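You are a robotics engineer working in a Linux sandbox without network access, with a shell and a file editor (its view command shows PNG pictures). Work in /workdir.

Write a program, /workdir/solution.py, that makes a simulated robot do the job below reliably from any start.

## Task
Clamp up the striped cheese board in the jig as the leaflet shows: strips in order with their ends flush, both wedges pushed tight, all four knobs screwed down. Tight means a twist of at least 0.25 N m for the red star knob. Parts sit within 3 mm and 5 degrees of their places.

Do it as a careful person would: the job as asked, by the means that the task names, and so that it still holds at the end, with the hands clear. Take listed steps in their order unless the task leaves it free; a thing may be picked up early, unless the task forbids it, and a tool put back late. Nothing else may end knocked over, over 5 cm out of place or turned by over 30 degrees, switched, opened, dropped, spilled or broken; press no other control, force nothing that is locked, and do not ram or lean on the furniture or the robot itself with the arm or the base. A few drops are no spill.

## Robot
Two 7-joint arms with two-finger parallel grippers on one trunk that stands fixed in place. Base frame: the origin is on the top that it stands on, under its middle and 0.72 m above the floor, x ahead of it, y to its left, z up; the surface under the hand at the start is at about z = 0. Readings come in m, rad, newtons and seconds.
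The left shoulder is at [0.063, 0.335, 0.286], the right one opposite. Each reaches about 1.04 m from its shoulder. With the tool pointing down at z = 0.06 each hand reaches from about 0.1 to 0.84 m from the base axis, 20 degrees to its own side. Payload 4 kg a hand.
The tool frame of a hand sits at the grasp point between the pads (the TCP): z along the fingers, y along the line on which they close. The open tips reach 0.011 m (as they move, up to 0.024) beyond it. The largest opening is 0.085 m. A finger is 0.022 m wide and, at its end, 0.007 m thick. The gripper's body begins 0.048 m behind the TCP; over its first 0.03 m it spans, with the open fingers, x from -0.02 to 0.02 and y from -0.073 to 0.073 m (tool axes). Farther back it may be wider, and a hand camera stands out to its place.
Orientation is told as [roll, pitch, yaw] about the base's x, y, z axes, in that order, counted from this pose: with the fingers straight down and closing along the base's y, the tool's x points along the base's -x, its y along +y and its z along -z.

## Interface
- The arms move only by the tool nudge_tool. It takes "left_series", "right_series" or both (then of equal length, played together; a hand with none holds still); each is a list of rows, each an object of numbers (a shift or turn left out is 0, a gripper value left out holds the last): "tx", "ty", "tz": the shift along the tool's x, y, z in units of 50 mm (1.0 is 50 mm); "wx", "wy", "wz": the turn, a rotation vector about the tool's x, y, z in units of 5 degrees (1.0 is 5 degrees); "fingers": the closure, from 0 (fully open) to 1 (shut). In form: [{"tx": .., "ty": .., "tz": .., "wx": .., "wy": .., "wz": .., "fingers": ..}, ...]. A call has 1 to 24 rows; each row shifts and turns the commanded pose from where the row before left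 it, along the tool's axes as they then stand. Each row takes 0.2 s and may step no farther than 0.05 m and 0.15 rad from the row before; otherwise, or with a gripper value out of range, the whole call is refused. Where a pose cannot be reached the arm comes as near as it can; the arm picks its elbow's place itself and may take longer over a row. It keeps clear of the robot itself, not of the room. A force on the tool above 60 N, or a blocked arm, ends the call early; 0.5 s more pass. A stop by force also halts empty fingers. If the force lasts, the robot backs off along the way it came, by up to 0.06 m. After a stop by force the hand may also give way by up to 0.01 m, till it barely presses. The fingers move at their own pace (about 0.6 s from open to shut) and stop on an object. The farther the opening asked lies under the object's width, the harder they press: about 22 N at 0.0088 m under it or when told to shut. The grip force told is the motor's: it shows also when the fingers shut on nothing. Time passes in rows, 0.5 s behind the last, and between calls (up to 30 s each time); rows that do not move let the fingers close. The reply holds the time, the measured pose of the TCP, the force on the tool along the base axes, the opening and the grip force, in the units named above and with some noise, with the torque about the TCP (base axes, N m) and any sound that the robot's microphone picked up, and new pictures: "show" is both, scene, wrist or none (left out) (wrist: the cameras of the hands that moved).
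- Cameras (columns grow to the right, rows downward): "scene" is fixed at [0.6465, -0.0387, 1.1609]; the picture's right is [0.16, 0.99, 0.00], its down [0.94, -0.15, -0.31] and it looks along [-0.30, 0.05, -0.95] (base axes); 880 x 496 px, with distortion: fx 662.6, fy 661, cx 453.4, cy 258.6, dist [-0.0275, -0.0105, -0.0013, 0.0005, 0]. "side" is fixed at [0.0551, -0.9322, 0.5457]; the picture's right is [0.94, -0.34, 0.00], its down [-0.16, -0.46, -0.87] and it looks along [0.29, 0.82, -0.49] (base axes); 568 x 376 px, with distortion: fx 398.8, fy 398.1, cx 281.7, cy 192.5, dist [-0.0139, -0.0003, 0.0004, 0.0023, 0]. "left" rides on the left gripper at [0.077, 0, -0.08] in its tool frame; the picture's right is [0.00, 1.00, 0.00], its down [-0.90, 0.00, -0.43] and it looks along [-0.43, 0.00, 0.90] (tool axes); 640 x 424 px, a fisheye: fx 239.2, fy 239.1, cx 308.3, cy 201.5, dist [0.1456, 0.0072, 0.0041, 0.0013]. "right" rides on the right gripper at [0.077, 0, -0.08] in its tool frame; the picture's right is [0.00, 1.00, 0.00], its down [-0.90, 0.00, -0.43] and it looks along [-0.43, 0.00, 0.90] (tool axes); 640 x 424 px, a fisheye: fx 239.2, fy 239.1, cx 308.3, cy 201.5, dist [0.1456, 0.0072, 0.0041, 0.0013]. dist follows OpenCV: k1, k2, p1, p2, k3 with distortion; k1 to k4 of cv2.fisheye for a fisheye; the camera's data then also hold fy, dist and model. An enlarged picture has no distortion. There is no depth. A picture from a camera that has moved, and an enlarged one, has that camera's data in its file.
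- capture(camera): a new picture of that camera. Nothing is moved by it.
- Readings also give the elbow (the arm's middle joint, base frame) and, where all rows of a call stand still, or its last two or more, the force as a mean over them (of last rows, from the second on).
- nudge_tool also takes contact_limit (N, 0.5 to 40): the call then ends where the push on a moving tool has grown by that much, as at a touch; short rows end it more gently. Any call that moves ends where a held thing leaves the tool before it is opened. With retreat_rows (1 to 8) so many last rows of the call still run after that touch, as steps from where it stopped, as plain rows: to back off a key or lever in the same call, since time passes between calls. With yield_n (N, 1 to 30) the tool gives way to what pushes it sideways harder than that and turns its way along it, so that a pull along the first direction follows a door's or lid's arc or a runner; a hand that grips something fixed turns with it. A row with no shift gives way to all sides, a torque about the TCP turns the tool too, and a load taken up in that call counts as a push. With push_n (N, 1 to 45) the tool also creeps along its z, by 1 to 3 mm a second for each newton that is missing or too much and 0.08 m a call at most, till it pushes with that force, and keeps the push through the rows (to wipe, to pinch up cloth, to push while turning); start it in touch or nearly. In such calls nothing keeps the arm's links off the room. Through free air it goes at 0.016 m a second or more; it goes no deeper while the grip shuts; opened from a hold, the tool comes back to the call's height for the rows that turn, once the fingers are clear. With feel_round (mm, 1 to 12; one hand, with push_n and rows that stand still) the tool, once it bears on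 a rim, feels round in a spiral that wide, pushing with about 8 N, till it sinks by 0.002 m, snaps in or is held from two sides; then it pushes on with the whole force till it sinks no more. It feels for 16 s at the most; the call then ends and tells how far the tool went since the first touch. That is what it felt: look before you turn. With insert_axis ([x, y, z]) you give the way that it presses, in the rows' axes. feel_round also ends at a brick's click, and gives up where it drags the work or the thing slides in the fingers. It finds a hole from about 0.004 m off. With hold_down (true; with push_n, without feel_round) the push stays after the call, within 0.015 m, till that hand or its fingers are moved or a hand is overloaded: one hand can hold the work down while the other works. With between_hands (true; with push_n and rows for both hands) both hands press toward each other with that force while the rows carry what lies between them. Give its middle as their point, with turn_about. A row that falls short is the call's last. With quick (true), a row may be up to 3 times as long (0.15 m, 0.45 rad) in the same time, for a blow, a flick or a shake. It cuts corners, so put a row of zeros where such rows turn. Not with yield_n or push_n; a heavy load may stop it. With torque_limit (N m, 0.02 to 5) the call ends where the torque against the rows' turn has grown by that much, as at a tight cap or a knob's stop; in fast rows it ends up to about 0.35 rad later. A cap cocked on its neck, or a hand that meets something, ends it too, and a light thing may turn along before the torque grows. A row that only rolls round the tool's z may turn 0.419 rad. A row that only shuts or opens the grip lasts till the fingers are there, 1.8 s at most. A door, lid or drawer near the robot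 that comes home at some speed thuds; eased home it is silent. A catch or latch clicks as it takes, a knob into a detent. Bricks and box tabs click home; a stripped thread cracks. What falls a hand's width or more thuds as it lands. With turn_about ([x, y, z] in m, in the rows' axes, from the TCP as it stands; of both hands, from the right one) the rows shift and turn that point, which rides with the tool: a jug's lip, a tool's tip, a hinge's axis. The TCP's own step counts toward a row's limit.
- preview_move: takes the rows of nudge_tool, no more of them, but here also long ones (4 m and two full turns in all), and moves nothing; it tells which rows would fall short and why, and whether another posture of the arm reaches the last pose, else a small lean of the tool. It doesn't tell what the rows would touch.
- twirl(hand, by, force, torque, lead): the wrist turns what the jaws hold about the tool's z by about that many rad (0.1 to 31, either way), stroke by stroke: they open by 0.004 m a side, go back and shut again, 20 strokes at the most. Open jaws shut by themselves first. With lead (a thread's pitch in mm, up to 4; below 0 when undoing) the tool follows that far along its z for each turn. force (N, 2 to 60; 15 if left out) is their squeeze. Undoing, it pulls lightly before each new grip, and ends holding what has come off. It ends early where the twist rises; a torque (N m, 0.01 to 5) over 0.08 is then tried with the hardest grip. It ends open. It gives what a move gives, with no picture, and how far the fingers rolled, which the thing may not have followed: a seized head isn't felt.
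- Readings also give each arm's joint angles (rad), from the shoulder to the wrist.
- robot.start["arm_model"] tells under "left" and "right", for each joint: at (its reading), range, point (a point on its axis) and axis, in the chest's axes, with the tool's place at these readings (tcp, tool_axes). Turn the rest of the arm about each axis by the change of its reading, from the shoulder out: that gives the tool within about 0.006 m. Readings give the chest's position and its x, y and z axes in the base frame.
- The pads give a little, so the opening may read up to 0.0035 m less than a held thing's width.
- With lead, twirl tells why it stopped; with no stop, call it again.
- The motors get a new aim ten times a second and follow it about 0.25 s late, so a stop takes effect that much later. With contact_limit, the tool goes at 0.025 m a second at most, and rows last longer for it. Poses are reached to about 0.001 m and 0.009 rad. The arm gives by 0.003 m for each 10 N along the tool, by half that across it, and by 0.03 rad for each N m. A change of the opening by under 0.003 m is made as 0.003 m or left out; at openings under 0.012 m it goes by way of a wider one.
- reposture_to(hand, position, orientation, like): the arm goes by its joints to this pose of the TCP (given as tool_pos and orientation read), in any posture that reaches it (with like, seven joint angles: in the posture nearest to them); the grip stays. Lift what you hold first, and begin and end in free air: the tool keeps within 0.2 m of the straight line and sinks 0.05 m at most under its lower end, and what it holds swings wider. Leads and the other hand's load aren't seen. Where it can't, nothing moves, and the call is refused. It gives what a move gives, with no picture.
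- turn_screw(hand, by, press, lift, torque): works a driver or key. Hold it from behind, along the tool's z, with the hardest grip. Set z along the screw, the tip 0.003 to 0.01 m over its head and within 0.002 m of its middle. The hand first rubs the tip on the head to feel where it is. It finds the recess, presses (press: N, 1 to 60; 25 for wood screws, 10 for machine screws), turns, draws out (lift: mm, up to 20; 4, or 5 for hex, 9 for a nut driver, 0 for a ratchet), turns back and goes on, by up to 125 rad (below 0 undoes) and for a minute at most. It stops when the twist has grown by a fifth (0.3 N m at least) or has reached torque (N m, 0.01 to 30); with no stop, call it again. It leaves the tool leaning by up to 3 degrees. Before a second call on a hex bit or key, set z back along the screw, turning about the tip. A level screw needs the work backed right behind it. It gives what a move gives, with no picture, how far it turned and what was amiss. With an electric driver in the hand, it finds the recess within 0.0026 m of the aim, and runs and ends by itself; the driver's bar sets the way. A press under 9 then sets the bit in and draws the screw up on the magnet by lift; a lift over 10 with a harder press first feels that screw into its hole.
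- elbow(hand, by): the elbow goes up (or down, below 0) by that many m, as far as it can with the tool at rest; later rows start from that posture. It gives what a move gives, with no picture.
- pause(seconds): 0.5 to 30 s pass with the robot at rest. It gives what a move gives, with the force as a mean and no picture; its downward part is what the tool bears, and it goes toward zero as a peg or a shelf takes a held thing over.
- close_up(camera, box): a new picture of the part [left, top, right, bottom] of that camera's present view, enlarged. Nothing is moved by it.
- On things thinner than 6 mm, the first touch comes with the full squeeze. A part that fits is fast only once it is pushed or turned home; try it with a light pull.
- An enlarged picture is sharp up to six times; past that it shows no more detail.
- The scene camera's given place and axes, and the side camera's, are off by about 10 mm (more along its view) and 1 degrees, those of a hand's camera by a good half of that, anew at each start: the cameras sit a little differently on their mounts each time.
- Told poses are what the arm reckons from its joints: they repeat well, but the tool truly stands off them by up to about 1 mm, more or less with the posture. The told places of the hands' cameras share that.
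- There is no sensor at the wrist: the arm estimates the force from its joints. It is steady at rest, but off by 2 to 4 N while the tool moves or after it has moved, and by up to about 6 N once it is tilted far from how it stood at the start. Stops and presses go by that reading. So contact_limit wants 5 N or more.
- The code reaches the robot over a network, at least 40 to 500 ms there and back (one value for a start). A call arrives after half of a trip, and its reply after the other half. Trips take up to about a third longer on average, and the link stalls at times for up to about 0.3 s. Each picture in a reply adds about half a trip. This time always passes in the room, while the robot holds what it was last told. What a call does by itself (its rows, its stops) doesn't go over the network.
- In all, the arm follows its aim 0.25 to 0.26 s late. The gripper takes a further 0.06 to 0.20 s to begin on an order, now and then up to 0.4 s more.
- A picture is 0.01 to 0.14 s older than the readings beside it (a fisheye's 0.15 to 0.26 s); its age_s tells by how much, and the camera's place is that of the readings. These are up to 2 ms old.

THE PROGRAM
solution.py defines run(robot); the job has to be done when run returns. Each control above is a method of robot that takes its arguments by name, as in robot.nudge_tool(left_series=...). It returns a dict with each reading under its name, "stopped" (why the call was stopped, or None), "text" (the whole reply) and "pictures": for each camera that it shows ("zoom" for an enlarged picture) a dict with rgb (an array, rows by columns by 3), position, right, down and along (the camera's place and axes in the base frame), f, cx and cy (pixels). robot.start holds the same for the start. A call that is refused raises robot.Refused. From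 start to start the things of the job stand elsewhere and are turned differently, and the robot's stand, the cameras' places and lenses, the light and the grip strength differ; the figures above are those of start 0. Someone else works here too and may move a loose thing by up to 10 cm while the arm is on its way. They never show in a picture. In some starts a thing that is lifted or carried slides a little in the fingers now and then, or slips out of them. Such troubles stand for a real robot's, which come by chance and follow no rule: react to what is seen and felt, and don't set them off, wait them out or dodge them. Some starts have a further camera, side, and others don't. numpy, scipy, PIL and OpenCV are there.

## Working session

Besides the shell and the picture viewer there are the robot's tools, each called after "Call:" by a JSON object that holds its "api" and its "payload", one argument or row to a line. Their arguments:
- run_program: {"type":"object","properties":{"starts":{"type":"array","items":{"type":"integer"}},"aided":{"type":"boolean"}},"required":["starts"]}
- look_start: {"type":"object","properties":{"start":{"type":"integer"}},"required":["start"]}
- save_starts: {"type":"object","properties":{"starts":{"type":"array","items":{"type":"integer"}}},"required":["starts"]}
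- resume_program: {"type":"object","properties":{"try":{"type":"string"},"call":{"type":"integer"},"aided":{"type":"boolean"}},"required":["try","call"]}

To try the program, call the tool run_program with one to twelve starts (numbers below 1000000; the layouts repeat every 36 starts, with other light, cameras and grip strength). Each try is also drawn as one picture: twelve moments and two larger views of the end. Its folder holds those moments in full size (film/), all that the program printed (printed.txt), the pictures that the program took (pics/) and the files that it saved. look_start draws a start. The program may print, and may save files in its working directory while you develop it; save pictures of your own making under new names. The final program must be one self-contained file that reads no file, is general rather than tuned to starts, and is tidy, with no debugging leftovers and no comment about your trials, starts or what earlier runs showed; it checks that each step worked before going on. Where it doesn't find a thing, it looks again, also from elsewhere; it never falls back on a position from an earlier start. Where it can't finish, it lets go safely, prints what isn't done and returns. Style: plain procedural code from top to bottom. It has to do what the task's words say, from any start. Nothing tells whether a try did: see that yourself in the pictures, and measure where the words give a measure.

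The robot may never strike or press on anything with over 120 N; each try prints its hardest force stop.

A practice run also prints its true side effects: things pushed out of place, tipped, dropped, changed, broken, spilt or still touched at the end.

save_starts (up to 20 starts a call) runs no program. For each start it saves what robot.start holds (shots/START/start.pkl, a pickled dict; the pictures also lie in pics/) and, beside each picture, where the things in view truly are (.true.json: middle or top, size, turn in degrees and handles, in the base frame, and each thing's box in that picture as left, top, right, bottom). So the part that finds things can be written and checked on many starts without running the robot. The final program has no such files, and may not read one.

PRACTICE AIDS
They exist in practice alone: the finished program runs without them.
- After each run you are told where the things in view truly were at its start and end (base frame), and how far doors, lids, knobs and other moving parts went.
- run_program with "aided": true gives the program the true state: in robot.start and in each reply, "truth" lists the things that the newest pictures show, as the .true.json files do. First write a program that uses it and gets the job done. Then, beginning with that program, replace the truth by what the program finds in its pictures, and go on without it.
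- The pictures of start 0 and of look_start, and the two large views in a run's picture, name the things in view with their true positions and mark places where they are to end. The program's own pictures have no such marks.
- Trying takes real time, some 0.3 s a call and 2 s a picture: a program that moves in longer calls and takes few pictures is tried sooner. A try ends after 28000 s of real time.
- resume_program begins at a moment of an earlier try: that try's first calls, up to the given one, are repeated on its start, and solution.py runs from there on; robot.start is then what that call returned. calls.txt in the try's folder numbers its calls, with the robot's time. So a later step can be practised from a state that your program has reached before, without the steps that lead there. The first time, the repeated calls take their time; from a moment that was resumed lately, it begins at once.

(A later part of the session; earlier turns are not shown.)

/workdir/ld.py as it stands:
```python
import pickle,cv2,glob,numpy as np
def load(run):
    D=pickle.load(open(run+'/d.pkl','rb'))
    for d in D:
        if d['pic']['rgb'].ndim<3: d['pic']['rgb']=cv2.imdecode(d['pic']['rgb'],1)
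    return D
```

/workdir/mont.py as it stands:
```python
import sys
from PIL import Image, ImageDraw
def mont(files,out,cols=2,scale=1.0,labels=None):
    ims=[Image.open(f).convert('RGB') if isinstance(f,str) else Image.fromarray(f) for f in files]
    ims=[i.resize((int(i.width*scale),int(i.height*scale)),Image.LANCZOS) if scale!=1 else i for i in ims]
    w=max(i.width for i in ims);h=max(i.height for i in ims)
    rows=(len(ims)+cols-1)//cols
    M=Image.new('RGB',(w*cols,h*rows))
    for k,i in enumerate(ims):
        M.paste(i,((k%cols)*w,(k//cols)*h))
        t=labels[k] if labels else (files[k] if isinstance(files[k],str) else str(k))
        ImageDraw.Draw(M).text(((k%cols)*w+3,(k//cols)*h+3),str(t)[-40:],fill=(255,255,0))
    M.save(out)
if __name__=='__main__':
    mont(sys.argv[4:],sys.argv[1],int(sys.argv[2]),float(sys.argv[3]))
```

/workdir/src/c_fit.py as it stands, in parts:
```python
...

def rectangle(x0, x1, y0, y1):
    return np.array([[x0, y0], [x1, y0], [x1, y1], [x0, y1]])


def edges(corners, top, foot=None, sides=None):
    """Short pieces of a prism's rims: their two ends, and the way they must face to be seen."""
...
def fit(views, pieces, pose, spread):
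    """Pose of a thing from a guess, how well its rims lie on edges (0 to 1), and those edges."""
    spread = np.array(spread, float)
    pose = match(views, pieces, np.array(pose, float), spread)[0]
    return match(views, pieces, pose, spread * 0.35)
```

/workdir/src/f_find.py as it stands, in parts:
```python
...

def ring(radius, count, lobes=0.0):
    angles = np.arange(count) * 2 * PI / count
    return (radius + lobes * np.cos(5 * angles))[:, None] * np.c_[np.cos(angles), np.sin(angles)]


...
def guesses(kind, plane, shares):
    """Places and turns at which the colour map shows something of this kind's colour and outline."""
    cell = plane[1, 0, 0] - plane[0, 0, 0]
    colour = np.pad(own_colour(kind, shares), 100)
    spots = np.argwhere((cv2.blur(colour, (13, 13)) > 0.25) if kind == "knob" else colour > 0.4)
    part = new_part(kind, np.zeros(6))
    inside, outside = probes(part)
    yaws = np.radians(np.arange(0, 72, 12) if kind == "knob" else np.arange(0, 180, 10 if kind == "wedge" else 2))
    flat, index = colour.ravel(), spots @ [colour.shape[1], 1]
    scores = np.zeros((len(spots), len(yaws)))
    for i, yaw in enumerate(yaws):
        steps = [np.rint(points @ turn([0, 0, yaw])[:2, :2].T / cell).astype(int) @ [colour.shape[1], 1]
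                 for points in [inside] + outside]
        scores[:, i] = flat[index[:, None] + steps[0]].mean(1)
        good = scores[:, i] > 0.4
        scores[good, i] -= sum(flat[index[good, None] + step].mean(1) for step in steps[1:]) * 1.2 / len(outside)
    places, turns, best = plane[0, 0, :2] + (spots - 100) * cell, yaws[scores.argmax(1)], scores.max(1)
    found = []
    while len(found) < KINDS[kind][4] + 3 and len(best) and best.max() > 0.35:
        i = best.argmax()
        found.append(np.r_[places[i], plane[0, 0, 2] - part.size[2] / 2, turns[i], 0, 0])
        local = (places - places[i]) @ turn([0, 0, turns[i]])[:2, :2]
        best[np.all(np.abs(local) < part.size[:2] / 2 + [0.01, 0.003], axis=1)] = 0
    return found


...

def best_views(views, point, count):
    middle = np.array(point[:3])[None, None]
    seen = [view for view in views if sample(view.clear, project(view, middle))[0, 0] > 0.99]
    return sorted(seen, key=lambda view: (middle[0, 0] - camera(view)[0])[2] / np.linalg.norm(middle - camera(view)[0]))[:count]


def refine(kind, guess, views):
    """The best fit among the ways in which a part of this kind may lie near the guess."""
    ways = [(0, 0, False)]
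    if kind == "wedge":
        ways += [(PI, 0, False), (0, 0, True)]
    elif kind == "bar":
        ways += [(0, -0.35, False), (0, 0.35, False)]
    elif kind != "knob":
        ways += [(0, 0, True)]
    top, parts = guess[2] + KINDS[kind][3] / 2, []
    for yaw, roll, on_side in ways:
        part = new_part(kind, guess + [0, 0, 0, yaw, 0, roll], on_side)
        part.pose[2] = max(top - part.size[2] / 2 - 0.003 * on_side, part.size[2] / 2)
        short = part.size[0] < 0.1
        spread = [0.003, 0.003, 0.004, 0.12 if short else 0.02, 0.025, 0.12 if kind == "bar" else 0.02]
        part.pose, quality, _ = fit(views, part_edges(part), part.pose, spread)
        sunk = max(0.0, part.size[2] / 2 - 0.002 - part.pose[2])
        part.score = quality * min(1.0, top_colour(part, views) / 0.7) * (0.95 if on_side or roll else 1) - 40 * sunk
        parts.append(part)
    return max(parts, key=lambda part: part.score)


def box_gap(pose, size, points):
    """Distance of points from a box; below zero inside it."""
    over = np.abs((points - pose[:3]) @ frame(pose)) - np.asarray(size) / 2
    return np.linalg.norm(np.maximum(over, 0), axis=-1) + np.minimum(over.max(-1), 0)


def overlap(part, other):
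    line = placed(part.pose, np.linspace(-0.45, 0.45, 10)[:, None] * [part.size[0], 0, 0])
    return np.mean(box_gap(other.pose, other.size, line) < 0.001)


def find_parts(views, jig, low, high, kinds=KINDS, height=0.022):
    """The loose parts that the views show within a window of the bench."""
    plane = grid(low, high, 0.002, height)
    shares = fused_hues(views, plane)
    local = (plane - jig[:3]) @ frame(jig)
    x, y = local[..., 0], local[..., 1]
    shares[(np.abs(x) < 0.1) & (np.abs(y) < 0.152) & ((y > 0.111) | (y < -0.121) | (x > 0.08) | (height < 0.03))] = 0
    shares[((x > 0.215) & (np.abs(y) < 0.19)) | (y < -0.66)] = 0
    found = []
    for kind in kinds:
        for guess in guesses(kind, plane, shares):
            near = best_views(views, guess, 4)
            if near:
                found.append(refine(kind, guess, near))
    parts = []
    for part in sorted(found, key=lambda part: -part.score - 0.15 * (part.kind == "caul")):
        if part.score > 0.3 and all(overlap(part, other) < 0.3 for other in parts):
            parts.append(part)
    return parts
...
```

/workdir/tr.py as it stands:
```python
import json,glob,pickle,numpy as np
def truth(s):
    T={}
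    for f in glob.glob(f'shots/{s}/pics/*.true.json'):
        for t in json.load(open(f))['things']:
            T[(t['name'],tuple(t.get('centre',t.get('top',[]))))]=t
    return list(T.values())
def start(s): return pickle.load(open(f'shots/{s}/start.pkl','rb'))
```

View /workdir/v/a.png

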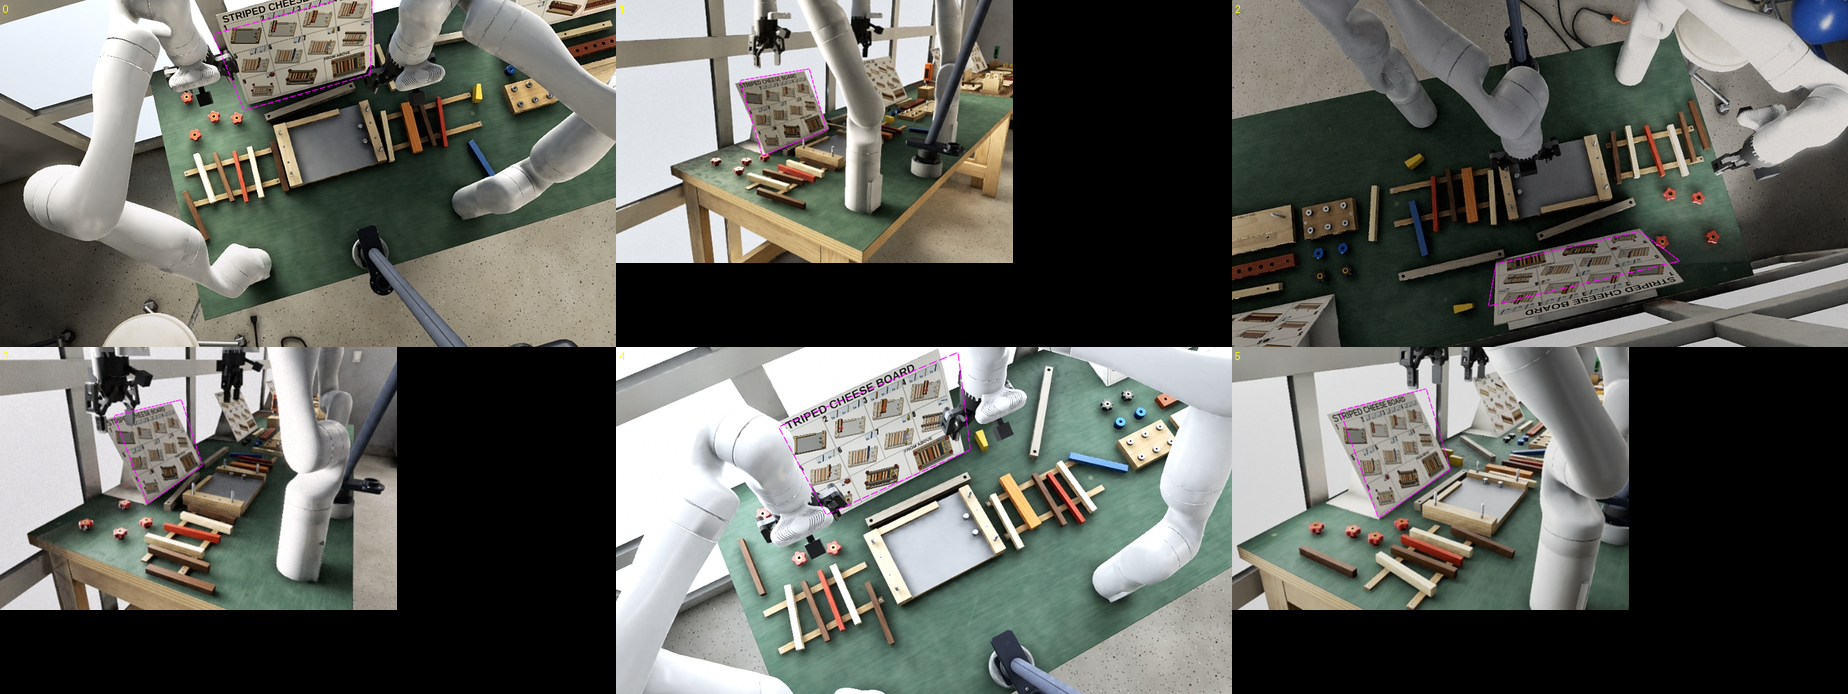

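```bash
cd /workdir && cat > src/a_motion.py <<'EOF'
"""Clamp up the striped cheese board in its jig, as the leaflet shows.

The hand cameras are calibrated on the jig, the loose parts are found by colour and outline, and every
part is looked at before it is taken, in the hand, and where it has been put.
"""
from itertools import product
from types import SimpleNamespace

import cv2
import numpy as np
from scipy.optimize import least_squares
from scipy.spatial.transform import Rotation

PI = np.pi
DOWN = np.diag([-1.0, 1.0, -1.0])
SHOULDER = {"left": np.array([0.063, 0.335, 0.286]), "right": np.array([0.063, -0.335, 0.286])}
OTHER = {"left": "right", "right": "left"}
SIDE = {"left": 1.0, "right": -1.0}
WRIST = 0.3095

# The jig, in its own frame: x along the strips toward the end stop, y toward the fence.
FLOOR, TOP, FENCE, STOP = 0.018, 0.036, 0.1122, 0.0803
PEG_X, PEG_Y = 0.024, -0.1035
STUD_X, STUD_Y, STUD_TOP = 0.066, 0.136, 0.076
TAPER = np.arctan(0.0045 / 0.05)

# From the fence outward.
ORDER = ["walnut", "maple", "padauk", "maple", "walnut", "cherry", "walnut", "maple", "padauk", "maple", "walnut", "bar"]

# For each kind of part: colour, length, width, height and how many there are.
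KINDS = {
    "caul": ("pale", 0.296, 0.022, 0.024, 2), "maple": ("pale", 0.160, 0.016, 0.019, 4),
    "walnut": ("walnut", 0.160, 0.014, 0.019, 4), "padauk": ("red", 0.160, 0.012, 0.019, 2),
    "cherry": ("cherry", 0.160, 0.030, 0.019, 1), "bar": ("blue", 0.160, 0.018, 0.018, 1),
    "wedge": ("yellow", 0.050, 0.021, 0.032, 2), "knob": ("red", 0.038, 0.0365, 0.022, 4),
}

# For each colour: brightness, red over green, green over blue (logarithms, after white balance).
COLOURS = {
    "mat": [(3.0, -0.2, 0.12), (3.6, -0.27, 0.17), (4.5, -0.23, 0.19), (5.3, -0.15, 0.15)],
    "grey": [(5.35, 0.0, 0.0), (5.55, -0.06, -0.1)],
    "pale": [(4.2, 0.09, 0.16), (5.1, 0.09, 0.2), (5.4, 0.05, 0.14), (5.57, 0.02, 0.02)],
    "pine": [(4.4, 0.3, 0.54), (4.75, 0.25, 0.44), (5.0, 0.19, 0.38), (5.2, 0.15, 0.34), (5.5, 0.09, 0.27)],
    "walnut": [(3.9, 0.36, 0.33), (4.7, 0.33, 0.31), (5.25, 0.22, 0.25), (5.5, 0.22, 0.3)],
    "red": [(4.1, 1.1, 0.33), (4.7, 0.85, 0.3), (5.0, 0.68, 0.3), (5.3, 0.4, 0.25)],
    "cherry": [(4.5, 0.5, 0.71), (5.1, 0.34, 0.62), (5.3, 0.22, 0.55)],
    "yellow": [(4.0, 0.2, 1.0), (4.65, 0.21, 1.1), (5.1, 0.12, 0.88), (5.3, 0.04, 0.65)],
    "blue": [(4.4, -0.47, -0.42), (5.1, -0.42, -0.27)],
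}
HUE = {name: i for i, name in enumerate(COLOURS)}

# What the program knows at the moment.
W = SimpleNamespace()


def log(*words): pass  # DEV


# ---------------------------------------------------------------- poses: [x, y, z, yaw, pitch, roll]


def turn(vector):
    return Rotation.from_rotvec(vector).as_matrix()


def wrap(angle, period=2 * PI):
    return (angle + period / 2) % period - period / 2


def frame(pose):
    """Axes of a thing."""
    (cy, cp, cr), (sy, sp, sr) = np.cos(pose[3:]), np.sin(pose[3:])
    return np.array([[cy * cp, cy * sp * sr - sy * cr, cy * sp * cr + sy * sr],
                     [sy * cp, sy * sp * sr + cy * cr, sy * sp * cr - cy * sr], [-sp, cp * sr, cp * cr]])


def axes(pose):
    """Axes of a tool, which points down at zero pitch and roll."""
    return frame(pose) @ DOWN


def pose_from(position, matrix):
    return np.r_[position, np.arctan2(matrix[1, 0], matrix[0, 0]), -np.arcsin(np.clip(matrix[2, 0], -1, 1)),
                 np.arctan2(matrix[2, 1], matrix[2, 2])]


def placed(pose, points):
    return pose[:3] + np.asarray(points) @ frame(pose).T


def chain(pose, inner):
    """A pose that is given in the frame of another, in the base frame."""
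    return pose_from(placed(pose, inner[:3]), frame(pose) @ frame(inner))


def within(pose, outer):
    """A pose in the frame of another."""
    return pose_from((pose[:3] - outer[:3]) @ frame(outer), frame(outer).T @ frame(pose))


def undo(pose):
    return within(np.zeros(6), pose)


def raised(pose, by):
    return pose + [0, 0, by, 0, 0, 0]


def bearing(hand, point):
    return np.arctan2(point[1] - SHOULDER[hand][1], point[0] - SHOULDER[hand][0])


def wrist(pose):
    return pose[:3] + WRIST * frame(pose)[:, 2]


def wound(pose, middle):
    """The same pose, with the one of its equal yaws that lies nearest to middle."""
    return np.r_[pose[:3], middle + wrap(pose[3] - middle), pose[4:]]


def for_arm(hand, pose):
    """The same pose, with its yaw within the travel of the arm's last joint."""
    return wound(pose, bearing(hand, wrist(pose)) - PI)


def strain(hand, pose):
    """How near the arm is to its limits at a pose: 0 at ease, endless out of reach."""
    span = np.linalg.norm(wrist(pose) - SHOULDER[hand])
    twist = abs(pose[3] + PI - bearing(hand, wrist(pose)))
    if not 0.25 < span < 0.722 or twist > 3.0:
        return np.inf
    return 3 * max(0, twist - 2.4) + 40 * max(0, 0.275 - span, span - 0.70)


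# ---------------------------------------------------------------- moving


def call(name, **arguments):
    W.read = getattr(W.robot, name)(**arguments)
    return W.read


def measured(hand):
    return wound(np.r_[W.read[hand + "_tool_pos"], W.read[hand + "_orientation"][::-1]], W.aim[hand][3])


def opening_of(hand):
    return W.read[hand + "_gripper_width"]


def between(start, end, step, angle):
    change = end - start
    count = int(max(1, np.ceil(np.linalg.norm(change[:3]) / step), np.ceil(np.abs(change[3:]).sum() / angle)))
    return start + change * np.arange(1, count + 1)[:, None] / count


def move(hand, *poses, opening=None, step=0.048, settle=0, **options):
    """Go through the poses; False where the arm was stopped or fell short."""
    rows, last = [], W.aim[hand]
    for pose in poses:
        for point in between(last, pose, step, 0.145):
            shift = axes(last).T @ (point[:3] - last[:3]) / 0.05
            twist = Rotation.from_matrix(axes(last).T @ axes(point)).as_rotvec() / np.radians(5)
            rows.append(dict(zip(("tx", "ty", "tz", "wx", "wy", "wz"), np.r_[shift, twist].tolist())))
            last = point
    rows += [{} for _ in range(settle if rows else 1)]
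    if opening is not None:
        rows[0]["fingers"] = float(np.clip(1 - opening / 0.085, 0, 1))
    stopped = False
    for first in range(0, len(rows), 24):
        stopped = stopped or call("nudge_tool", **{hand + "_series": rows[first:first + 24]}, **options)["stopped"]
    W.aim[hand] = last
    error = np.abs(measured(hand) - last)
    if stopped or error[:3].max() > 0.01 or error[3:].max() > 0.06:
        if not options: log('move ended', hand, stopped, last, measured(hand), W.read[hand + '_joint angles'])  # DEV
        W.aim[hand] = measured(hand)
        return False
    return True


def rest_pose(hand):
    heading = 0.7 * SIDE[hand]
    return np.r_[SHOULDER[hand][:2] + 0.36 * np.array([np.cos(heading), np.sin(heading)]), 0.33, heading - PI, 0, 0]


def straighten(hand):
    """Take up the plain elbow-up posture at the place of rest."""
    pose = rest_pose(hand)
    call("reposture_to", hand=hand, position=pose[:3].tolist(), orientation=[0.0, 0.0, float(wrap(pose[3]))],
         like=[-0.7, 0.2, 0.0, 1.6, 0.0, 1.35, 0.0])
    W.aim[hand] = pose
EOF
cat > src/b_camera.py <<'EOF'


# ---------------------------------------------------------------- pictures


def camera(view, mount=None):
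    """Place and axes of the camera that took a view, with its mount's error taken out."""
    if mount is None:
        mount = W.mount[view.hand]
    if view.known[0] is not mount:
        view.known = mount, (view.place + view.axes @ mount[:3], view.axes @ turn(mount[3:]))
    return view.known[1]


def project(view, points, mount=None):
    place, directions = camera(view, mount)
    local = (points - place) @ directions
    return view.middle + view.focal * local[..., :2] / np.maximum(local[..., 2:], 1e-3)


def sample(image, pixels):
    flat = pixels.reshape(len(pixels), -1, 2).astype(np.float32)
    return cv2.remap(image, flat, None, cv2.INTER_LINEAR).reshape(pixels.shape[:-1] + image.shape[2:])


def grid(low, high, cell, height):
    x, y = np.meshgrid(np.arange(low[0], high[0], cell), np.arange(low[1], high[1], cell), indexing="ij")
    return np.stack([x, y, np.full_like(x, height)], -1)


def make_view(hand, picture, pose, opening):
    """A picture with its camera's data, its tones for finding edges, and a mask that leaves out the fingers."""
    left, _, right = np.linalg.svd(np.c_[picture["right"], picture["down"], picture["along"]])
    view = SimpleNamespace(hand=hand, place=np.array(picture["position"]), axes=left @ right, focal=picture["f"],
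                           middle=np.array([picture["cx"], picture["cy"]]), rgb=picture["rgb"], known=(None, None))
    logs = np.log(cv2.GaussianBlur(view.rgb.astype(np.float32), (0, 0), 0.7) + 25)
    view.tones = logs @ np.float32([[0.4, 1.5, 0.0], [0.4, -1.5, -1.0], [0.2, 0.0, 1.0]])
    view.clear = np.ones(view.rgb.shape[:2], np.float32)
    half = opening / 2
    levels = [(0.026, half - 0.001, half + 0.011), (-0.02, half - 0.001, half + 0.026), (-0.05, 0, 0.07)]
    for side in (-1, 1):
        finger = np.array([[x, side * y, z] for z, *span in levels for y in span for x in (-0.014, 0.014)])
        cv2.fillConvexPoly(view.clear, cv2.convexHull(np.int32(project(view, pose[:3] + finger @ axes(pose).T))), 0)
    return view


def snap(hand, box=(143, 0, 473, 210)):
    picture = W.robot.close_up(camera=hand, box=list(box))["pictures"]["zoom"]
    keep(hand, picture)  # DEV
    return make_view(hand, picture, measured(hand), opening_of(hand))


def hues(view, points):
    """How far each point's colour agrees with each of the known colours; all zero where it is not in sight."""
    pixels = project(view, points)
    logs = np.log(sample(view.rgb, pixels) / W.white[view.hand] + 8, dtype=np.float32)
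    light, red, green = logs.mean(-1), logs[..., 0] - logs[..., 1], logs[..., 1] - logs[..., 2]
    shares = []
    for table in COLOURS.values():
        levels, reds, greens = np.transpose(table)
        a, b = np.interp(light, levels, reds), np.interp(light, levels, greens)
        shares.append(1 / (1 + ((red - a) ** 2 + (green - b) ** 2) / (0.07 + 0.1 * np.hypot(a, b)) ** 2) ** 3)
    shares = np.stack(shares, -1)
    return np.float32(shares / shares.sum(-1, keepdims=True) * (sample(view.clear, pixels) > 0.99)[..., None])


def fused_hues(views, points):
    """The colours at these points over several views, the steepest counting most."""
    total = 0
    for view in views:
        sight = camera(view)[0] - points
        steep = sight[..., 2] / np.linalg.norm(sight, axis=-1)
        total = total + hues(view, points) * np.float32(np.clip(steep - 0.6, 0, 1) ** 2)[..., None]
    return total / np.maximum(total.sum(-1, keepdims=True), 1e-4)
EOF
rm src/e_colour.py
python3 - <<'EOF'
s=open('src/c_fit.py').read()
s="\n\n# ---------------------------------------------------------------- fitting known shapes to edges\n\n\n"+s[s.index('def rectangle'):]
open('src/c_fit.py','w').write(s)
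s=open('src/f_find.py').read()
s="\n\n# ---------------------------------------------------------------- finding the parts\n\n\n"+s[s.index('def ring'):s.index('def find_parts')]
s=s.replace("KINDS[kind][4] + 3","KINDS[kind][4] + 6")
s=s.replace("""    elif kind != "knob":
        ways""","""    elif kind not in ("knob", "caul"):
        ways""")
s=s.replace("""        parts.append(part)
    return max(parts, key=lambda part: part.score)
""","""        parts.append(part)
    part = max(parts, key=lambda part: part.score)
    if kind == "caul" and not holes_up(part, views):
        part.on_side, part.size, part.score = True, part.size[[0, 2, 1]], part.score * 0.8
    return part
""")
s=s.replace("""def best_views""","""def holes_up(caul, views):
    spots = placed(caul.pose, [[[end * along, 0, 0.012] for along in np.linspace(0.115, 0.141, 14)] for end in (-1, 1)])
    for view in views:
        light = sample(view.rgb, project(view, spots)).mean(-1)
        if np.any((light[:, 7:].min(1) < 0.55 * np.median(light[:, :6], 1)) & (sample(view.clear, project(view, spots)).min(1) > 0)):
            return True
    return False


def best_views""")
s+='''def find_parts(views, low, high, height, kinds=KINDS):
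    """The loose parts that the views show within a window, with their tops at about that height."""
    plane = grid(low, high, 0.002, height)
    shares = fused_hues(views, plane)
    x, y, _ = np.moveaxis((plane - W.jig["left"][:3]) @ frame(W.jig["left"]), -1, 0)
    walls = (y > FENCE) | (y < -0.121) | ((x > STOP) & (y > -0.057))
    shares[(np.abs(x) < 0.1) & (np.abs(y) < 0.152) & ((walls & (height < 0.045)) | (height < 0.03))] = 0
    beside = y < -0.66
    x, y, _ = np.moveaxis((plane - W.leaflet[:3]) @ turn([0, 0, W.leaflet[3]]), -1, 0)
    shares[beside | ((x > -0.004) & (np.abs(y) < 0.212)) | (x > 0.195)] = 0
    parts = []
    for kind in kinds:
        found = [refine(kind, guess, near) for guess in guesses(kind, plane, shares) if (near := best_views(views, guess, 4))]
        for part in sorted(found, key=lambda part: -part.score):
            if part.score > 0.3 and all(overlap(part, other) < 0.3 for other in parts + W.laid):
                parts.append(part)
                if kind == "caul":
                    shares[box_gap(part.pose, part.size + [0, 0, 0.05], plane) < 0.002] = 0
    return parts
'''
open('src/f_find.py','w').write(s)
EOF
cat > src/d_jig.py <<'EOF'


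# ---------------------------------------------------------------- finding the jig


def jig_edges():
    fence, rail = rectangle(-0.0983, 0.0983, FENCE, 0.1505), rectangle(-0.0983, 0.0983, -0.1505, -0.1222)
    stop, floor = rectangle(STOP, 0.0983, -0.056, FENCE), rectangle(-0.0983, 0.0983, -0.1222, FENCE)
    return np.concatenate([edges(fence, TOP, FLOOR, [0]), edges(fence, TOP, None, [1, 2, 3]),
                           edges(rail, TOP, FLOOR, [2]), edges(rail, TOP, None, [0, 1, 3]),
                           edges(stop, 0.0293, FLOOR, [0, 3]), edges(stop, 0.0293, None, [1]),
                           edges(floor, FLOOR, None, [3])])


def spot_jig(view):
    """The jig's rough place in one view, from its grey floor and pale rim on the green mat."""
    plane = grid([0.05, view.place[1] - 0.6], [0.7, view.place[1] + 0.6], 0.004, 0.028)
    chroma = np.ascontiguousarray(sample(view.tones, np.clip(project(view, plane), 0, len(view.tones) - 1))[..., 1:])
    tries = []
    for yaw in np.radians(np.arange(-20, 21, 4)):
        x, y, _ = np.moveaxis(grid([-0.124, -0.164], [0.126, 0.166], 0.004, 0) @ turn([0, 0, yaw]), -1, 0)
        body = (np.abs(x) < 0.098) & (np.abs(y) < 0.15)
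        rim = body & ((y > FENCE) | (y < -0.122) | ((x > STOP) & (y > -0.056)))
        pattern = np.where(rim[..., None], [0.13, -0.18], np.where(body[..., None], [0, 0], [-0.28, -0.15]))
        likeness = cv2.matchTemplate(chroma, np.float32(pattern), cv2.TM_CCOEFF_NORMED)
        for _ in range(3):
            i, j = np.unravel_index(likeness.argmax(), likeness.shape)
            tries.append((likeness[i, j], np.r_[plane[i, j, :2] + [0.124, 0.164], 0, yaw, 0, 0]))
            likeness[max(i - 8, 0):i + 9, max(j - 8, 0):j + 9] = -1
    tries.sort(key=lambda item: -item[0])
    fits = [fit([view], jig_edges(), pose, [0.007, 0.007, 0.008, 0.03, 0.005, 0.005])[:2] for _, pose in tries[:12]]
    pose, quality = max(fits, key=lambda item: item[1])
    log('spot', pose, quality, sorted(np.round([f[1] for f in fits], 2).tolist()), tries[0][0])  # DEV
    return np.r_[pose[:2], 0, pose[3], 0, 0] if quality > 0.38 else None


def calibrate(hand, views, jig):
    """Find together where the jig stands for this hand, how its camera sits on the mount, and its white."""
    def misses(values, links):
        pose, mount = np.r_[values[6:8], 0, values[8], 0, 0], values[:6].copy()
        return np.concatenate([np.sqrt(weight) * np.sum((project(view, placed(pose, points), mount) - pixels) * normals, 1)
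                               for view, points, normals, pixels, weight in links] + [mount * 60])

    values = np.r_[W.mount[hand], jig[[0, 1, 3]]]
    for spread in ([0.011, 0.011, 0.009, 0.02, 0.008, 0.008], [0.002, 0.002, 0.002, 0.005, 0.005, 0.005]):
        fits = [fit([view], jig_edges(), jig, spread) for view in views]
        links = [link for _, quality, found in fits if quality > 0.33 for link in found]
        if len(links) < 3:
            return False
        for tolerance in (3.0, 0.7):
            values = least_squares(misses, values, args=(links,), loss="cauchy", f_scale=tolerance, x_scale=0.001).x
        W.mount[hand], jig = values[:6], np.r_[values[6:8], 0, values[8], 0, 0]
    floor = placed(jig, grid([-0.06, -0.07], [0.05, 0.08], 0.005, FLOOR))
    greys = np.concatenate([sample(view.rgb, pixels)[sample(view.clear, pixels) > 0.99]
                            for view in views for pixels in [project(view, floor)]])
    greys = np.median(greys / (greys.mean(1, keepdims=True) + 1e-6), 0)
    W.jig[hand], W.white[hand] = jig, greys
    log('cal', hand, jig[[0, 1, 3]] * 1000, values[:6] * 1000, np.round([f[1] for f in fits], 2), np.median(np.abs(misses(values, links))), greys)  # DEV
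    return np.median(np.abs(misses(values, links))) < 1.0
EOF
cat > src/g_space.py <<'EOF'


# ---------------------------------------------------------------- keeping clear


def top_points(pose, size, spacing=0.004):
    x, y = (np.linspace(-s / 2, s / 2, int(np.ceil(s / spacing)) + 1) for s in size[:2])
    return placed(pose, np.stack([*np.meshgrid(x, y), np.full((len(y), len(x)), size[2] / 2)], -1).reshape(-1, 3))


def furniture_points():
    """Points on all that stands fixed: the jig, the leaflets, the window and the robot's own columns."""
    blocks = [(0, -0.005, 0.196, 0.234, FLOOR), (0, 0.1312, 0.196, 0.038, TOP), (0, -0.136, 0.196, 0.028, TOP),
              (0.089, 0.028, 0.018, 0.168, 0.0295)]
    jig = [top_points(np.r_[x, y, 0, 0, 0, 0], [a, b, 2 * top]) for x, y, a, b, top in blocks]
    for end in (-1, 1):
        jig.append(np.c_[ring(0.007, 12) + [end * PEG_X, PEG_Y], np.full(12, 0.034)])
        jig += [np.c_[ring(0.004, 6) + [end * STUD_X, side * STUD_Y], np.full(6, z)]
                for side in (-1, 1) for z in (0.046, 0.056, 0.066, STUD_TOP)]
    slope = top_points(np.r_[0.05, 0, 0.1395, 0, -np.radians(70), 0], [0.297, 0.43, 0.006], 0.012)
    tent = np.r_[slope, slope * [-1, 1, 1] + [0.2, 0, 0]]
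    stand = np.r_[W.leaflet[:4], 0, 0]
    window = grid([0, -0.8], [0.5, 0.7], 0.03, 0.235).reshape(-1, 3)[:, ::-1]
    columns = [np.c_[ring(radius, 16) + place, np.full(16, z)] for z in np.arange(0.01, 0.36, 0.02)
               for place, radius in (([0.06, 0.33], 0.06), ([0.06, -0.33], 0.06), ([0.0, 0.0], 0.065))]
    return np.concatenate([placed(W.jig["left"], np.concatenate(jig)), placed(stand, tent),
                           placed(stand, np.r_[tent + [0, -0.86, 0], window])] + columns)


def obstacles(*without):
    things = [part for part in W.parts + W.laid if not any(part is other for other in without)]
    return np.concatenate([W.furniture] + [top_points(part.pose, part.size) for part in things])


def tip_length(opening):
    return np.interp(opening, [0, 0.017, 0.034, 0.051, 0.07, 0.085], [0.024, 0.0244, 0.0235, 0.0207, 0.016, 0.011])


def hand_boxes(opening):
    """The hand as boxes (low and high corner) in its upright frame, where the camera stands out toward -x."""
    tip, half = -tip_length(opening), opening / 2
    finger = np.array([[[-0.011, half, tip], [0.011, half + 0.0073, tip + 0.0065]],
                       [[-0.011, half, tip + 0.0065], [0.011, half + 0.014, tip + 0.04]],
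                       [[-0.016, half, tip + 0.04], [0.016, half + 0.034, 0.05]]])
    body = [[[-0.022, -0.075, 0.046], [0.022, 0.075, 0.1]], [[-0.048, -0.048, 0.062], [0.048, 0.048, 0.36]],
            [[-0.11, -0.028, 0.053], [0.0, 0.028, 0.12]], [[-0.1, -0.05, 0.12], [0.0, 0.05, 0.22]],
            [[0.0, -0.035, 0.075], [0.062, 0.035, 0.135]]]
    return np.concatenate([finger, finger * [1, -1, 1], body])


def clearance(pose, boxes, points):
    """The least gap between boxes that ride on a pose, and the points or the bench."""
    middles, halves = boxes.mean(1), np.abs(boxes[:, 1] - boxes[:, 0]) / 2
    directions = frame(pose)
    local = (points - pose[:3]) @ directions
    local = local[np.all((local > boxes.min((0, 1)) - 0.03) & (local < boxes.max((0, 1)) + 0.03), axis=1)]
    lowest = np.min(pose[2] + middles @ directions[2] - halves @ np.abs(directions[2]))
    return (np.abs(local[:, None] - middles) - halves).max(2).min(initial=min(lowest, 0.03))


def part_box(part):
    return np.array([[-part.size / 2, part.size / 2]])


def is_free(hand, poses, points):
    """Whether the hand, with what it holds, can pass through these poses."""
    boxes, held = hand_boxes(opening_of(hand)), W.held[hand]
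    for pose in poses:
        if strain(hand, pose) == np.inf or clearance(pose, boxes, points) < 0.006:
            return False
        if held and clearance(chain(pose, held.grip), part_box(held), points) < 0.006:
            return False
    return True


def route(hand, goal):
    """Poses that lead up, across and down to a goal in free air, or None."""
    start, points = W.aim[hand], obstacles(W.held[hand])
    points = points[points[:, 2] > 0.028]
    middle = (start + goal) / 2
    outward = bearing(hand, middle)
    hubs = [[]] + [[np.r_[place, 0, middle[3], 0, 0]] for place in (
        SHOULDER[hand][:2] + 0.34 * np.array([np.cos(outward), np.sin(outward)]), [0.36, middle[1]])]
    hubs += [[np.r_[0.37, start[1], 0, start[3], 0, 0], np.r_[0.37, goal[1], 0, goal[3], 0, 0]]]
    for height, hub in product((0.0, 0.135, 0.19, 0.26, 0.34), hubs):
        poses = [np.r_[pose[:2], max(pose[2], height), pose[3:]] for pose in [start] + hub + [goal]]
        steps = np.concatenate([between(a, b, 0.015, 0.08) for a, b in zip(poses, poses[1:])])
        if is_free(hand, steps[steps[:, 2] > 0.05], points) and min(pose[2] for pose in poses) > 0.075:
            return [pose for pose in poses if np.abs(pose - start).max() > 1e-6 and np.abs(pose - goal).max() > 1e-6] + [goal]
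    return None


def travel(hand, goal, **options):
    """Take the hand to a goal in free air, with the other arm out of the way."""
    other = OTHER[hand]
    if not W.held[other] and np.abs(W.aim[other] - rest_pose(other)).max() > 0.01:
        rest(other)
    poses = route(hand, goal)
    if poses is None: log('no route', hand, W.aim[hand], goal)  # DEV
    return poses is not None and move(hand, *poses, **options)


def rest(hand):
    poses = route(hand, rest_pose(hand))
    move(hand, *(poses or [np.r_[W.aim[hand][:2], 0.34, W.aim[hand][3:]]]))
    straighten(hand)


def leaned(pose, point, lean):
    """The pose, tipped about a point so that its top moves along the level vector lean by that angle."""
    tipping = turn([-lean[1], lean[0], 0])
    return wound(pose_from(point + tipping @ (pose[:3] - point), tipping @ frame(pose)), pose[3])


def view_pose(hand, target, distance, yaw):
    """A pose from which the hand's camera sees the target, leaning as far as the arm's reach asks for."""
    target = np.r_[target[:2], 0.02]
    pose = chain(np.r_[target, yaw, 0, 0], np.r_[0.077 - 0.16 * distance, 0, 0.987 * distance - 0.08, 0, 0, 0])
    inward = -np.array([np.cos(bearing(hand, target)), np.sin(bearing(hand, target))])
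    for angle in np.arange(0, 0.9, 0.05):
        tipped = for_arm(hand, leaned(pose, target, angle * inward))
        if np.linalg.norm(wrist(tipped) - SHOULDER[hand]) < 0.7:
            break
    return tipped
EOF
cat > src/h_survey.py <<'EOF'


# ---------------------------------------------------------------- looking round


def view_from_above(hand, pose, box=(143, 0, 473, 210)):
    """A picture from high over the bench, where nothing stands in the way."""
    if not move(hand, pose, settle=1):
        straighten(hand)
        move(hand, pose, settle=1)
    return snap(hand, box)


def find_jig():
    for y in (0.26, 0.55, 0.0, 0.4, -0.15):
        jig = spot_jig(view_from_above("left", view_pose("left", [0.36, y], 0.44, -PI), (108, 0, 508, 250)))
        if jig is not None:
            return jig
    raise RuntimeError("the jig is not to be seen")


def calibration_views(hand, jig, distance):
    away = bearing(hand, jig) - PI
    return [view_from_above(hand, view_pose(hand, placed(jig, [0, aside, 0]), distance, away + yaw))
            for yaw, aside in ((-1.3, 0.05), (-0.4, -0.09), (0.4, 0.09), (1.3, -0.05))]


def bench_views(hand, jig, nudge):
    """Pictures of that part of the bench which this hand overlooks."""
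    columns = [y for y in jig[1] + nudge + np.array([-0.47, -0.22, 0.02, 0.22, 0.42]) if (y > -0.06) == (hand == "left")]
    views = []
    for i, y in enumerate(columns[::int(SIDE[hand])]):
        for x in (0.24 + nudge, 0.52 - abs(nudge))[::1 - 2 * (i % 2)]:
            views.append(view_from_above(hand, view_pose(hand, [x, y], 0.38, -PI)))
    return views


def take_stock(views):
    """List the loose parts from pictures of the whole bench."""
    jig = W.jig["left"]
    found = find_parts(views, [0.02, jig[1] - 0.68], [0.76, jig[1] + 0.54], 0.022)
    if W.surveys:
        for height in (0.037, 0.056):
            found += [part for part in find_parts(views, jig[:2] - [0.2, 0.25], jig[:2] + [0.2, 0.25], height)
                      if part.pose[2] > 0.022 and all(overlap(part, other) < 0.3 for other in found)]
    found.sort(key=lambda part: -part.score)
    W.parts = []
    for kind, (*_, count) in KINDS.items():
        W.parts += [part for part in found if part.kind == kind][:count - sum(part.kind == kind for part in W.laid)]
    plane = grid([0.1, jig[1] - 0.5], [0.62, jig[1] + 0.45], 0.005, 0.003)
    W.clutter = plane[fused_hues(views, plane)[..., HUE["mat"]] < 0.6]
    W.clutter = W.clutter[np.min([box_gap(part.pose, part.size + [0, 0, 0.06], W.clutter) for part in W.parts]
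                                 + [np.ones(len(W.clutter))], axis=0) > 0.012]
    W.surveys += 1
    log('stock', len(W.parts), 'of', len(found), 'min', min([p.score for p in W.parts] + [9]), [(p.kind, p.pose) for p in W.parts if p.on_side])  # DEV


def first_survey():
    jig, views = find_jig(), []
    for hand in ("left", "right"):
        near = calibration_views(hand, jig, 0.31)
        bench = bench_views(hand, jig, 0.0)
        near += [view for view in bench if np.linalg.norm(view.place[:2] - jig[:2]) < 0.33]
        if not calibrate(hand, near, jig) and not calibrate(hand, near + calibration_views(hand, jig, 0.36), jig):
            raise RuntimeError(f"the {hand} camera could not be calibrated on the jig")
        move(hand, rest_pose(hand))
        straighten(hand)
        jig, views = W.jig[hand], views + bench
    guess = chain(W.jig["left"], np.r_[0.196, 0, 0, 0, -np.radians(70), 0])
    pose, quality, _ = fit([view for view in views if view.place[0] > 0.4], edges(rectangle(0, 0.297, -0.21, 0.21), 0, None, [0, 2, 3]),
                           guess, [0.008, 0.008, 1e-4, 0.03, 0.02, 1e-4])
    W.leaflet = pose if quality > 0.25 else guess
    W.furniture = furniture_points()
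    take_stock(views)


def survey():
    """Look over the whole bench again, each time from other places."""
    log('SURVEY')  # DEV
    views = []
    for hand in OTHER:
        rest(hand)
    for hand in OTHER:
        move(hand, opening=0.085)
        views += bench_views(hand, W.jig["left"], (0.0, 0.035, -0.035)[W.surveys % 3])
        rest(hand)
    take_stock(views)
EOF
cat > lib.py <<'EOF'
import glob,re,pickle,os,time,sys
import numpy as np
np.set_printoptions(precision=3,suppress=True,linewidth=200)
for f in sorted(glob.glob('/workdir/src/[a-w]_*.py')): exec(compile(open(f).read(),f,'exec'))
from ld import load
from mont import mont
from tr import truth
def log(*a): print(*a)
def mk(D):
    V=[]
    for d in D:
        v=make_view(d['hand'],d['pic'],d['pose'],d.get('width',0.085));v.tag=d['tag'];v.pose=d['pose'];v.d=d;V.append(v)
    return V
def views_of(run,cal=True):
    D=load(run);W.mount={h:np.zeros(6) for h in OTHER}
    if cal and os.path.exists(run+'/mount.pkl'): W.mount=pickle.load(open(run+'/mount.pkl','rb'))
    return mk(D)
def layout(run): return int(run.split('start')[-1])%36
RUNS=sorted(glob.glob('runs/011_start*'),key=layout)
def draw(view,pieces,pose,img=None,col=(255,0,255),k=1):
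    img=cv2.resize(view.rgb,None,fx=k,fy=k,interpolation=cv2.INTER_CUBIC) if img is None else img
    ends=placed(pose,pieces[:,:2]);sight=camera(view)[0]-ends.mean(1)
    ok=np.sum(pieces[:,2]@frame(pose).T*sight,1)>0
    for a,b in (project(view,ends)[ok]+0.5)*k-0.5:
        if np.abs([a,b]).max()<1e4: cv2.line(img,tuple(np.int32(a*16)),tuple(np.int32(b*16)),col,1,cv2.LINE_AA,4)
    return img
def tparts(s):
    out=[]
    for t in truth(s):
        k=t['name'].split()[0] if 'strip' in t['name'] else t['name'].split()[1]
        a=np.radians(t['yaw'])+(PI/2 if t['size'][1]>t['size'][0] else 0);L,w=sorted(t['size'][:2])[::-1];h=t['size'][2]
        if t['tilt']>60: w,h=h,w
        out.append(SimpleNamespace(kind=k,pose=np.r_[t['centre'],a,0,0],size=np.array([L,w,h]),tilt=t['tilt'],on_side=t['tilt']>60,score=1))
    return out
PAL=np.array([(0,90,50),(110,110,140),(255,255,200),(200,160,200),(130,75,40),(255,0,0),(255,150,40),(255,255,0),(60,110,255)])
def setup(run):
    V=views_of(run);W.white=pickle.load(open(run+'/white.pkl','rb'));W.jig=pickle.load(open(run+'/jig.pkl','rb'))
    for h in OTHER: W.white.setdefault(h,W.white['left']);W.jig.setdefault(h,W.jig['left'])
    W.laid=[];W.surveys=0;W.held={h:None for h in OTHER}
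    W.leaflet=fit([v for v in V if v.tag=='sv' and v.place[0]>0.4],edges(rectangle(0,0.297,-0.21,0.21),0,None,[0,2,3]),chain(W.jig["left"],np.r_[0.196,0,0,0,-np.radians(70),0]),[0.008,0.008,1e-4,0.03,0.02,1e-4])[0]
    W.furniture=furniture_points()
    return V
def compare(P,T):
    out=[];T=list(T)
    for p in P:
        if p.kind=='knob': out.append('k%.2f'%p.score);continue
        c=[q for q in T if q.kind==p.kind and np.linalg.norm(q.pose[:2]-p.pose[:2])<0.015]
        if not c: out.append('FALSE %s %s %.2f'%(p.kind,p.pose[:4],p.score));continue
        q=c[0];T=[x for x in T if x is not q];e=p.pose-q.pose;e[3]=wrap(e[3],PI)
        if np.abs(e[:3]).max()>0.003 or abs(e[3])>0.04 or p.on_side!=(q.tilt>60): out.append('%s %s side%d/%d %.2f'%(p.kind,(e*1000).round().astype(int).tolist(),p.on_side,q.tilt,p.score))
    return out,'MISS',[(q.kind,q.pose[:2]) for q in T]
EOF
cat > t.py <<'EOF'
from lib import *
for run in RUNS:
    V=setup(run);t=time.time();m=W.mount;W.mount={h:np.zeros(6) for h in OTHER}
    j=spot_jig(V[0]);W.mount=m;print(time.time()-t,(j-W.jig['left'])*1000);t=time.time()
    W.surveys=1
    take_stock([v for v in V if v.tag=='sv'])
    print(layout(run),'%.1fs'%(time.time()-t),*compare(W.parts,tparts(layout(run))))
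EOF
python3 t.py
```

```text
spot [0.348 0.025 0.006 0.005 0.005 0.007] 0.6981209322355881 [0.23, 0.24, 0.39, 0.39, 0.4, 0.41, 0.42, 0.69, 0.69, 0.69, 0.7, 0.7] 0.703106
0.23836207389831543 [0.41  3.726 0.    6.348 0.    0.   ]
stock 20 of 22 min 0.4461245817935651 [('walnut', array([ 0.251, -0.143,  0.007,  0.035,  0.01 ,  0.012]))]
1 9.0s ['k0.52', 'k0.50', 'k0.47', 'k0.45'] MISS []
spot [ 0.341  0.021  0.011 -0.007  0.    -0.   ] 0.7260518161578593 [0.24, 0.24, 0.24, 0.4, 0.4, 0.4, 0.41, 0.42, 0.72, 0.72, 0.72, 0.73] 0.71687573
0.30417609214782715 [-4.591  0.94   0.    -3.585  0.     0.   ]
stock 20 of 21 min 0.45755648199812465 []
4 6.2s ['caul [1, 0, 4, 2, 35, -7] side0/0 0.64', 'k0.54', 'k0.52', 'k0.51', 'k0.50'] MISS []
spot [ 0.349  0.025  0.011 -0.003  0.001  0.002] 0.775755056117258 [0.23, 0.27, 0.46, 0.47, 0.48, 0.48, 0.48, 0.49, 0.77, 0.77, 0.77, 0.78] 0.62087554
0.2343454360961914 [1.103 5.676 0.    0.066 0.    0.   ]
stock 20 of 21 min 0.3670632 [('walnut', array([ 0.325,  0.184,  0.008, -0.004, -0.009, -0.052]))]
7 8.0s ['k0.61', 'k0.59', 'k0.59', 'k0.58'] MISS []
spot [ 0.349  0.019 -0.007  0.003 -0.003  0.002] 0.7541450916435307 [0.23, 0.29, 0.39, 0.41, 0.44, 0.44, 0.45, 0.74, 0.74, 0.75, 0.75, 0.75] 0.7393914
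0.23629045486450195 [0.425 0.948 0.    3.116 0.    0.   ]
stock 20 of 21 min 0.4790186613912305 []
8 7.8s ['walnut [1, 0, -3, -2, 5, -7] side0/0 0.61', 'k0.56', 'k0.55', 'k0.48', 'k0.48'] MISS []
spot [ 0.343  0.015  0.     0.002  0.005 -0.002] 0.7631621134863056 [0.22, 0.24, 0.44, 0.44, 0.45, 0.45, 0.45, 0.76, 0.76, 0.76, 0.76, 0.76] 0.7276892
0.25005626678466797 [-5.823 -5.263  0.     1.703  0.     0.   ]
stock 20 of 21 min 0.48955086 []
9 8.1s ['k0.59', 'k0.56', 'k0.55', 'k0.49'] MISS []
spot [ 0.352  0.421  0.007 -0.007  0.007 -0.004] 0.6170551732978291 [0.19, 0.21, 0.22, 0.22, 0.23, 0.24, 0.31, 0.61, 0.61, 0.61, 0.61, 0.62] 0.8112399
0.2777225971221924 [ 3.189  1.186  0.    -5.226  0.     0.   ]
stock 20 of 22 min 0.36239776 []
12 6.6s ['k0.49', 'k0.47', 'k0.47', 'k0.36'] MISS []
spot [ 0.35   0.07  -0.009  0.    -0.005  0.001] 0.7025480520146596 [0.22, 0.23, 0.24, 0.24, 0.49, 0.49, 0.51, 0.69, 0.69, 0.7, 0.7, 0.7] 0.7770628
0.24437403678894043 [ 0.653 -0.388  0.    -2.731  0.     0.   ]
stock 20 of 22 min 0.4555132088425774 [('maple', array([ 0.284,  0.447,  0.013,  2.981, -0.015,  0.066])), ('walnut', array([ 0.339,  0.544,  0.006,  0.036, -0.004,  0.019]))]
16 6.9s ['maple [1, 1, -3, -4, -15, 66] side1/0 0.47', 'k0.54', 'k0.51', 'k0.48', 'k0.46'] MISS []
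spot [ 0.347  0.022 -0.017 -0.002 -0.01  -0.006] 0.8077497133033706 [0.22, 0.23, 0.23, 0.24, 0.24, 0.25, 0.42, 0.78, 0.8, 0.8, 0.81, 0.81] 0.80079746
0.2309401035308838 [-3.238  2.366  0.    -3.762  0.     0.   ]
stock 20 of 21 min 0.43887335 [('walnut', array([ 0.408,  0.492,  0.007,  0.1  , -0.011,  0.031]))]
17 6.6s ['caul [1, 0, 4, 2, 36, 23] side0/0 0.61', 'k0.64', 'k0.60', 'k0.56', 'k0.51'] MISS []
spot [ 0.347  0.061  0.004 -0.003 -0.003 -0.012] 0.7354951799386705 [0.24, 0.43, 0.43, 0.43, 0.44, 0.47, 0.47, 0.73, 0.73, 0.73, 0.73, 0.74] 0.80177593
0.3556027412414551 [-0.765 -7.936  0.    -2.046  0.     0.   ]
stock 20 of 22 min 0.47942266 []
19 7.5s ['k0.59', 'k0.56', 'k0.53', 'k0.53'] MISS []
spot [ 0.347  0.02  -0.002  0.001  0.001  0.002] 0.7833138883996585 [0.24, 0.24, 0.25, 0.47, 0.47, 0.51, 0.51, 0.77, 0.77, 0.78, 0.78, 0.78] 0.7834305
0.2512068748474121 [-2.291  0.366  0.     1.064  0.     0.   ]
stock 20 of 22 min 0.4526519028877747 [('walnut', array([ 0.382,  0.492,  0.006,  0.121, -0.004,  0.039]))]
26 7.7s ['FALSE caul [0.514 0.01  0.029 1.534] 0.49', 'k0.59', 'k0.58', 'k0.57', 'k0.56'] MISS [('caul', array([ 0.555, -0.363]))]
spot [ 0.356  0.009  0.     0.007 -0.003  0.002] 0.7399654309051155 [0.24, 0.26, 0.29, 0.41, 0.44, 0.46, 0.46, 0.72, 0.73, 0.73, 0.73, 0.74] 0.74540037
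0.3421964645385742 [ 5.76  -9.924  0.     5.508  0.     0.   ]
stock 20 of 23 min 0.48216406 [('walnut', array([ 0.279,  0.49 ,  0.006,  0.022, -0.002,  0.025]))]
28 8.2s ['k0.53', 'k0.52', 'k0.52', 'k0.49'] MISS []
spot [ 0.349  0.521 -0.006  0.007  0.002 -0.003] 0.7933314798846655 [0.27, 0.28, 0.28, 0.29, 0.45, 0.47, 0.5, 0.6, 0.79, 0.79, 0.79, 0.79] 0.7954039
0.23926782608032227 [0.305 1.423 0.    8.54  0.    0.   ]
stock 17 of 19 min 0.521233403698328 []
34 7.3s ['k0.62'] MISS []
```

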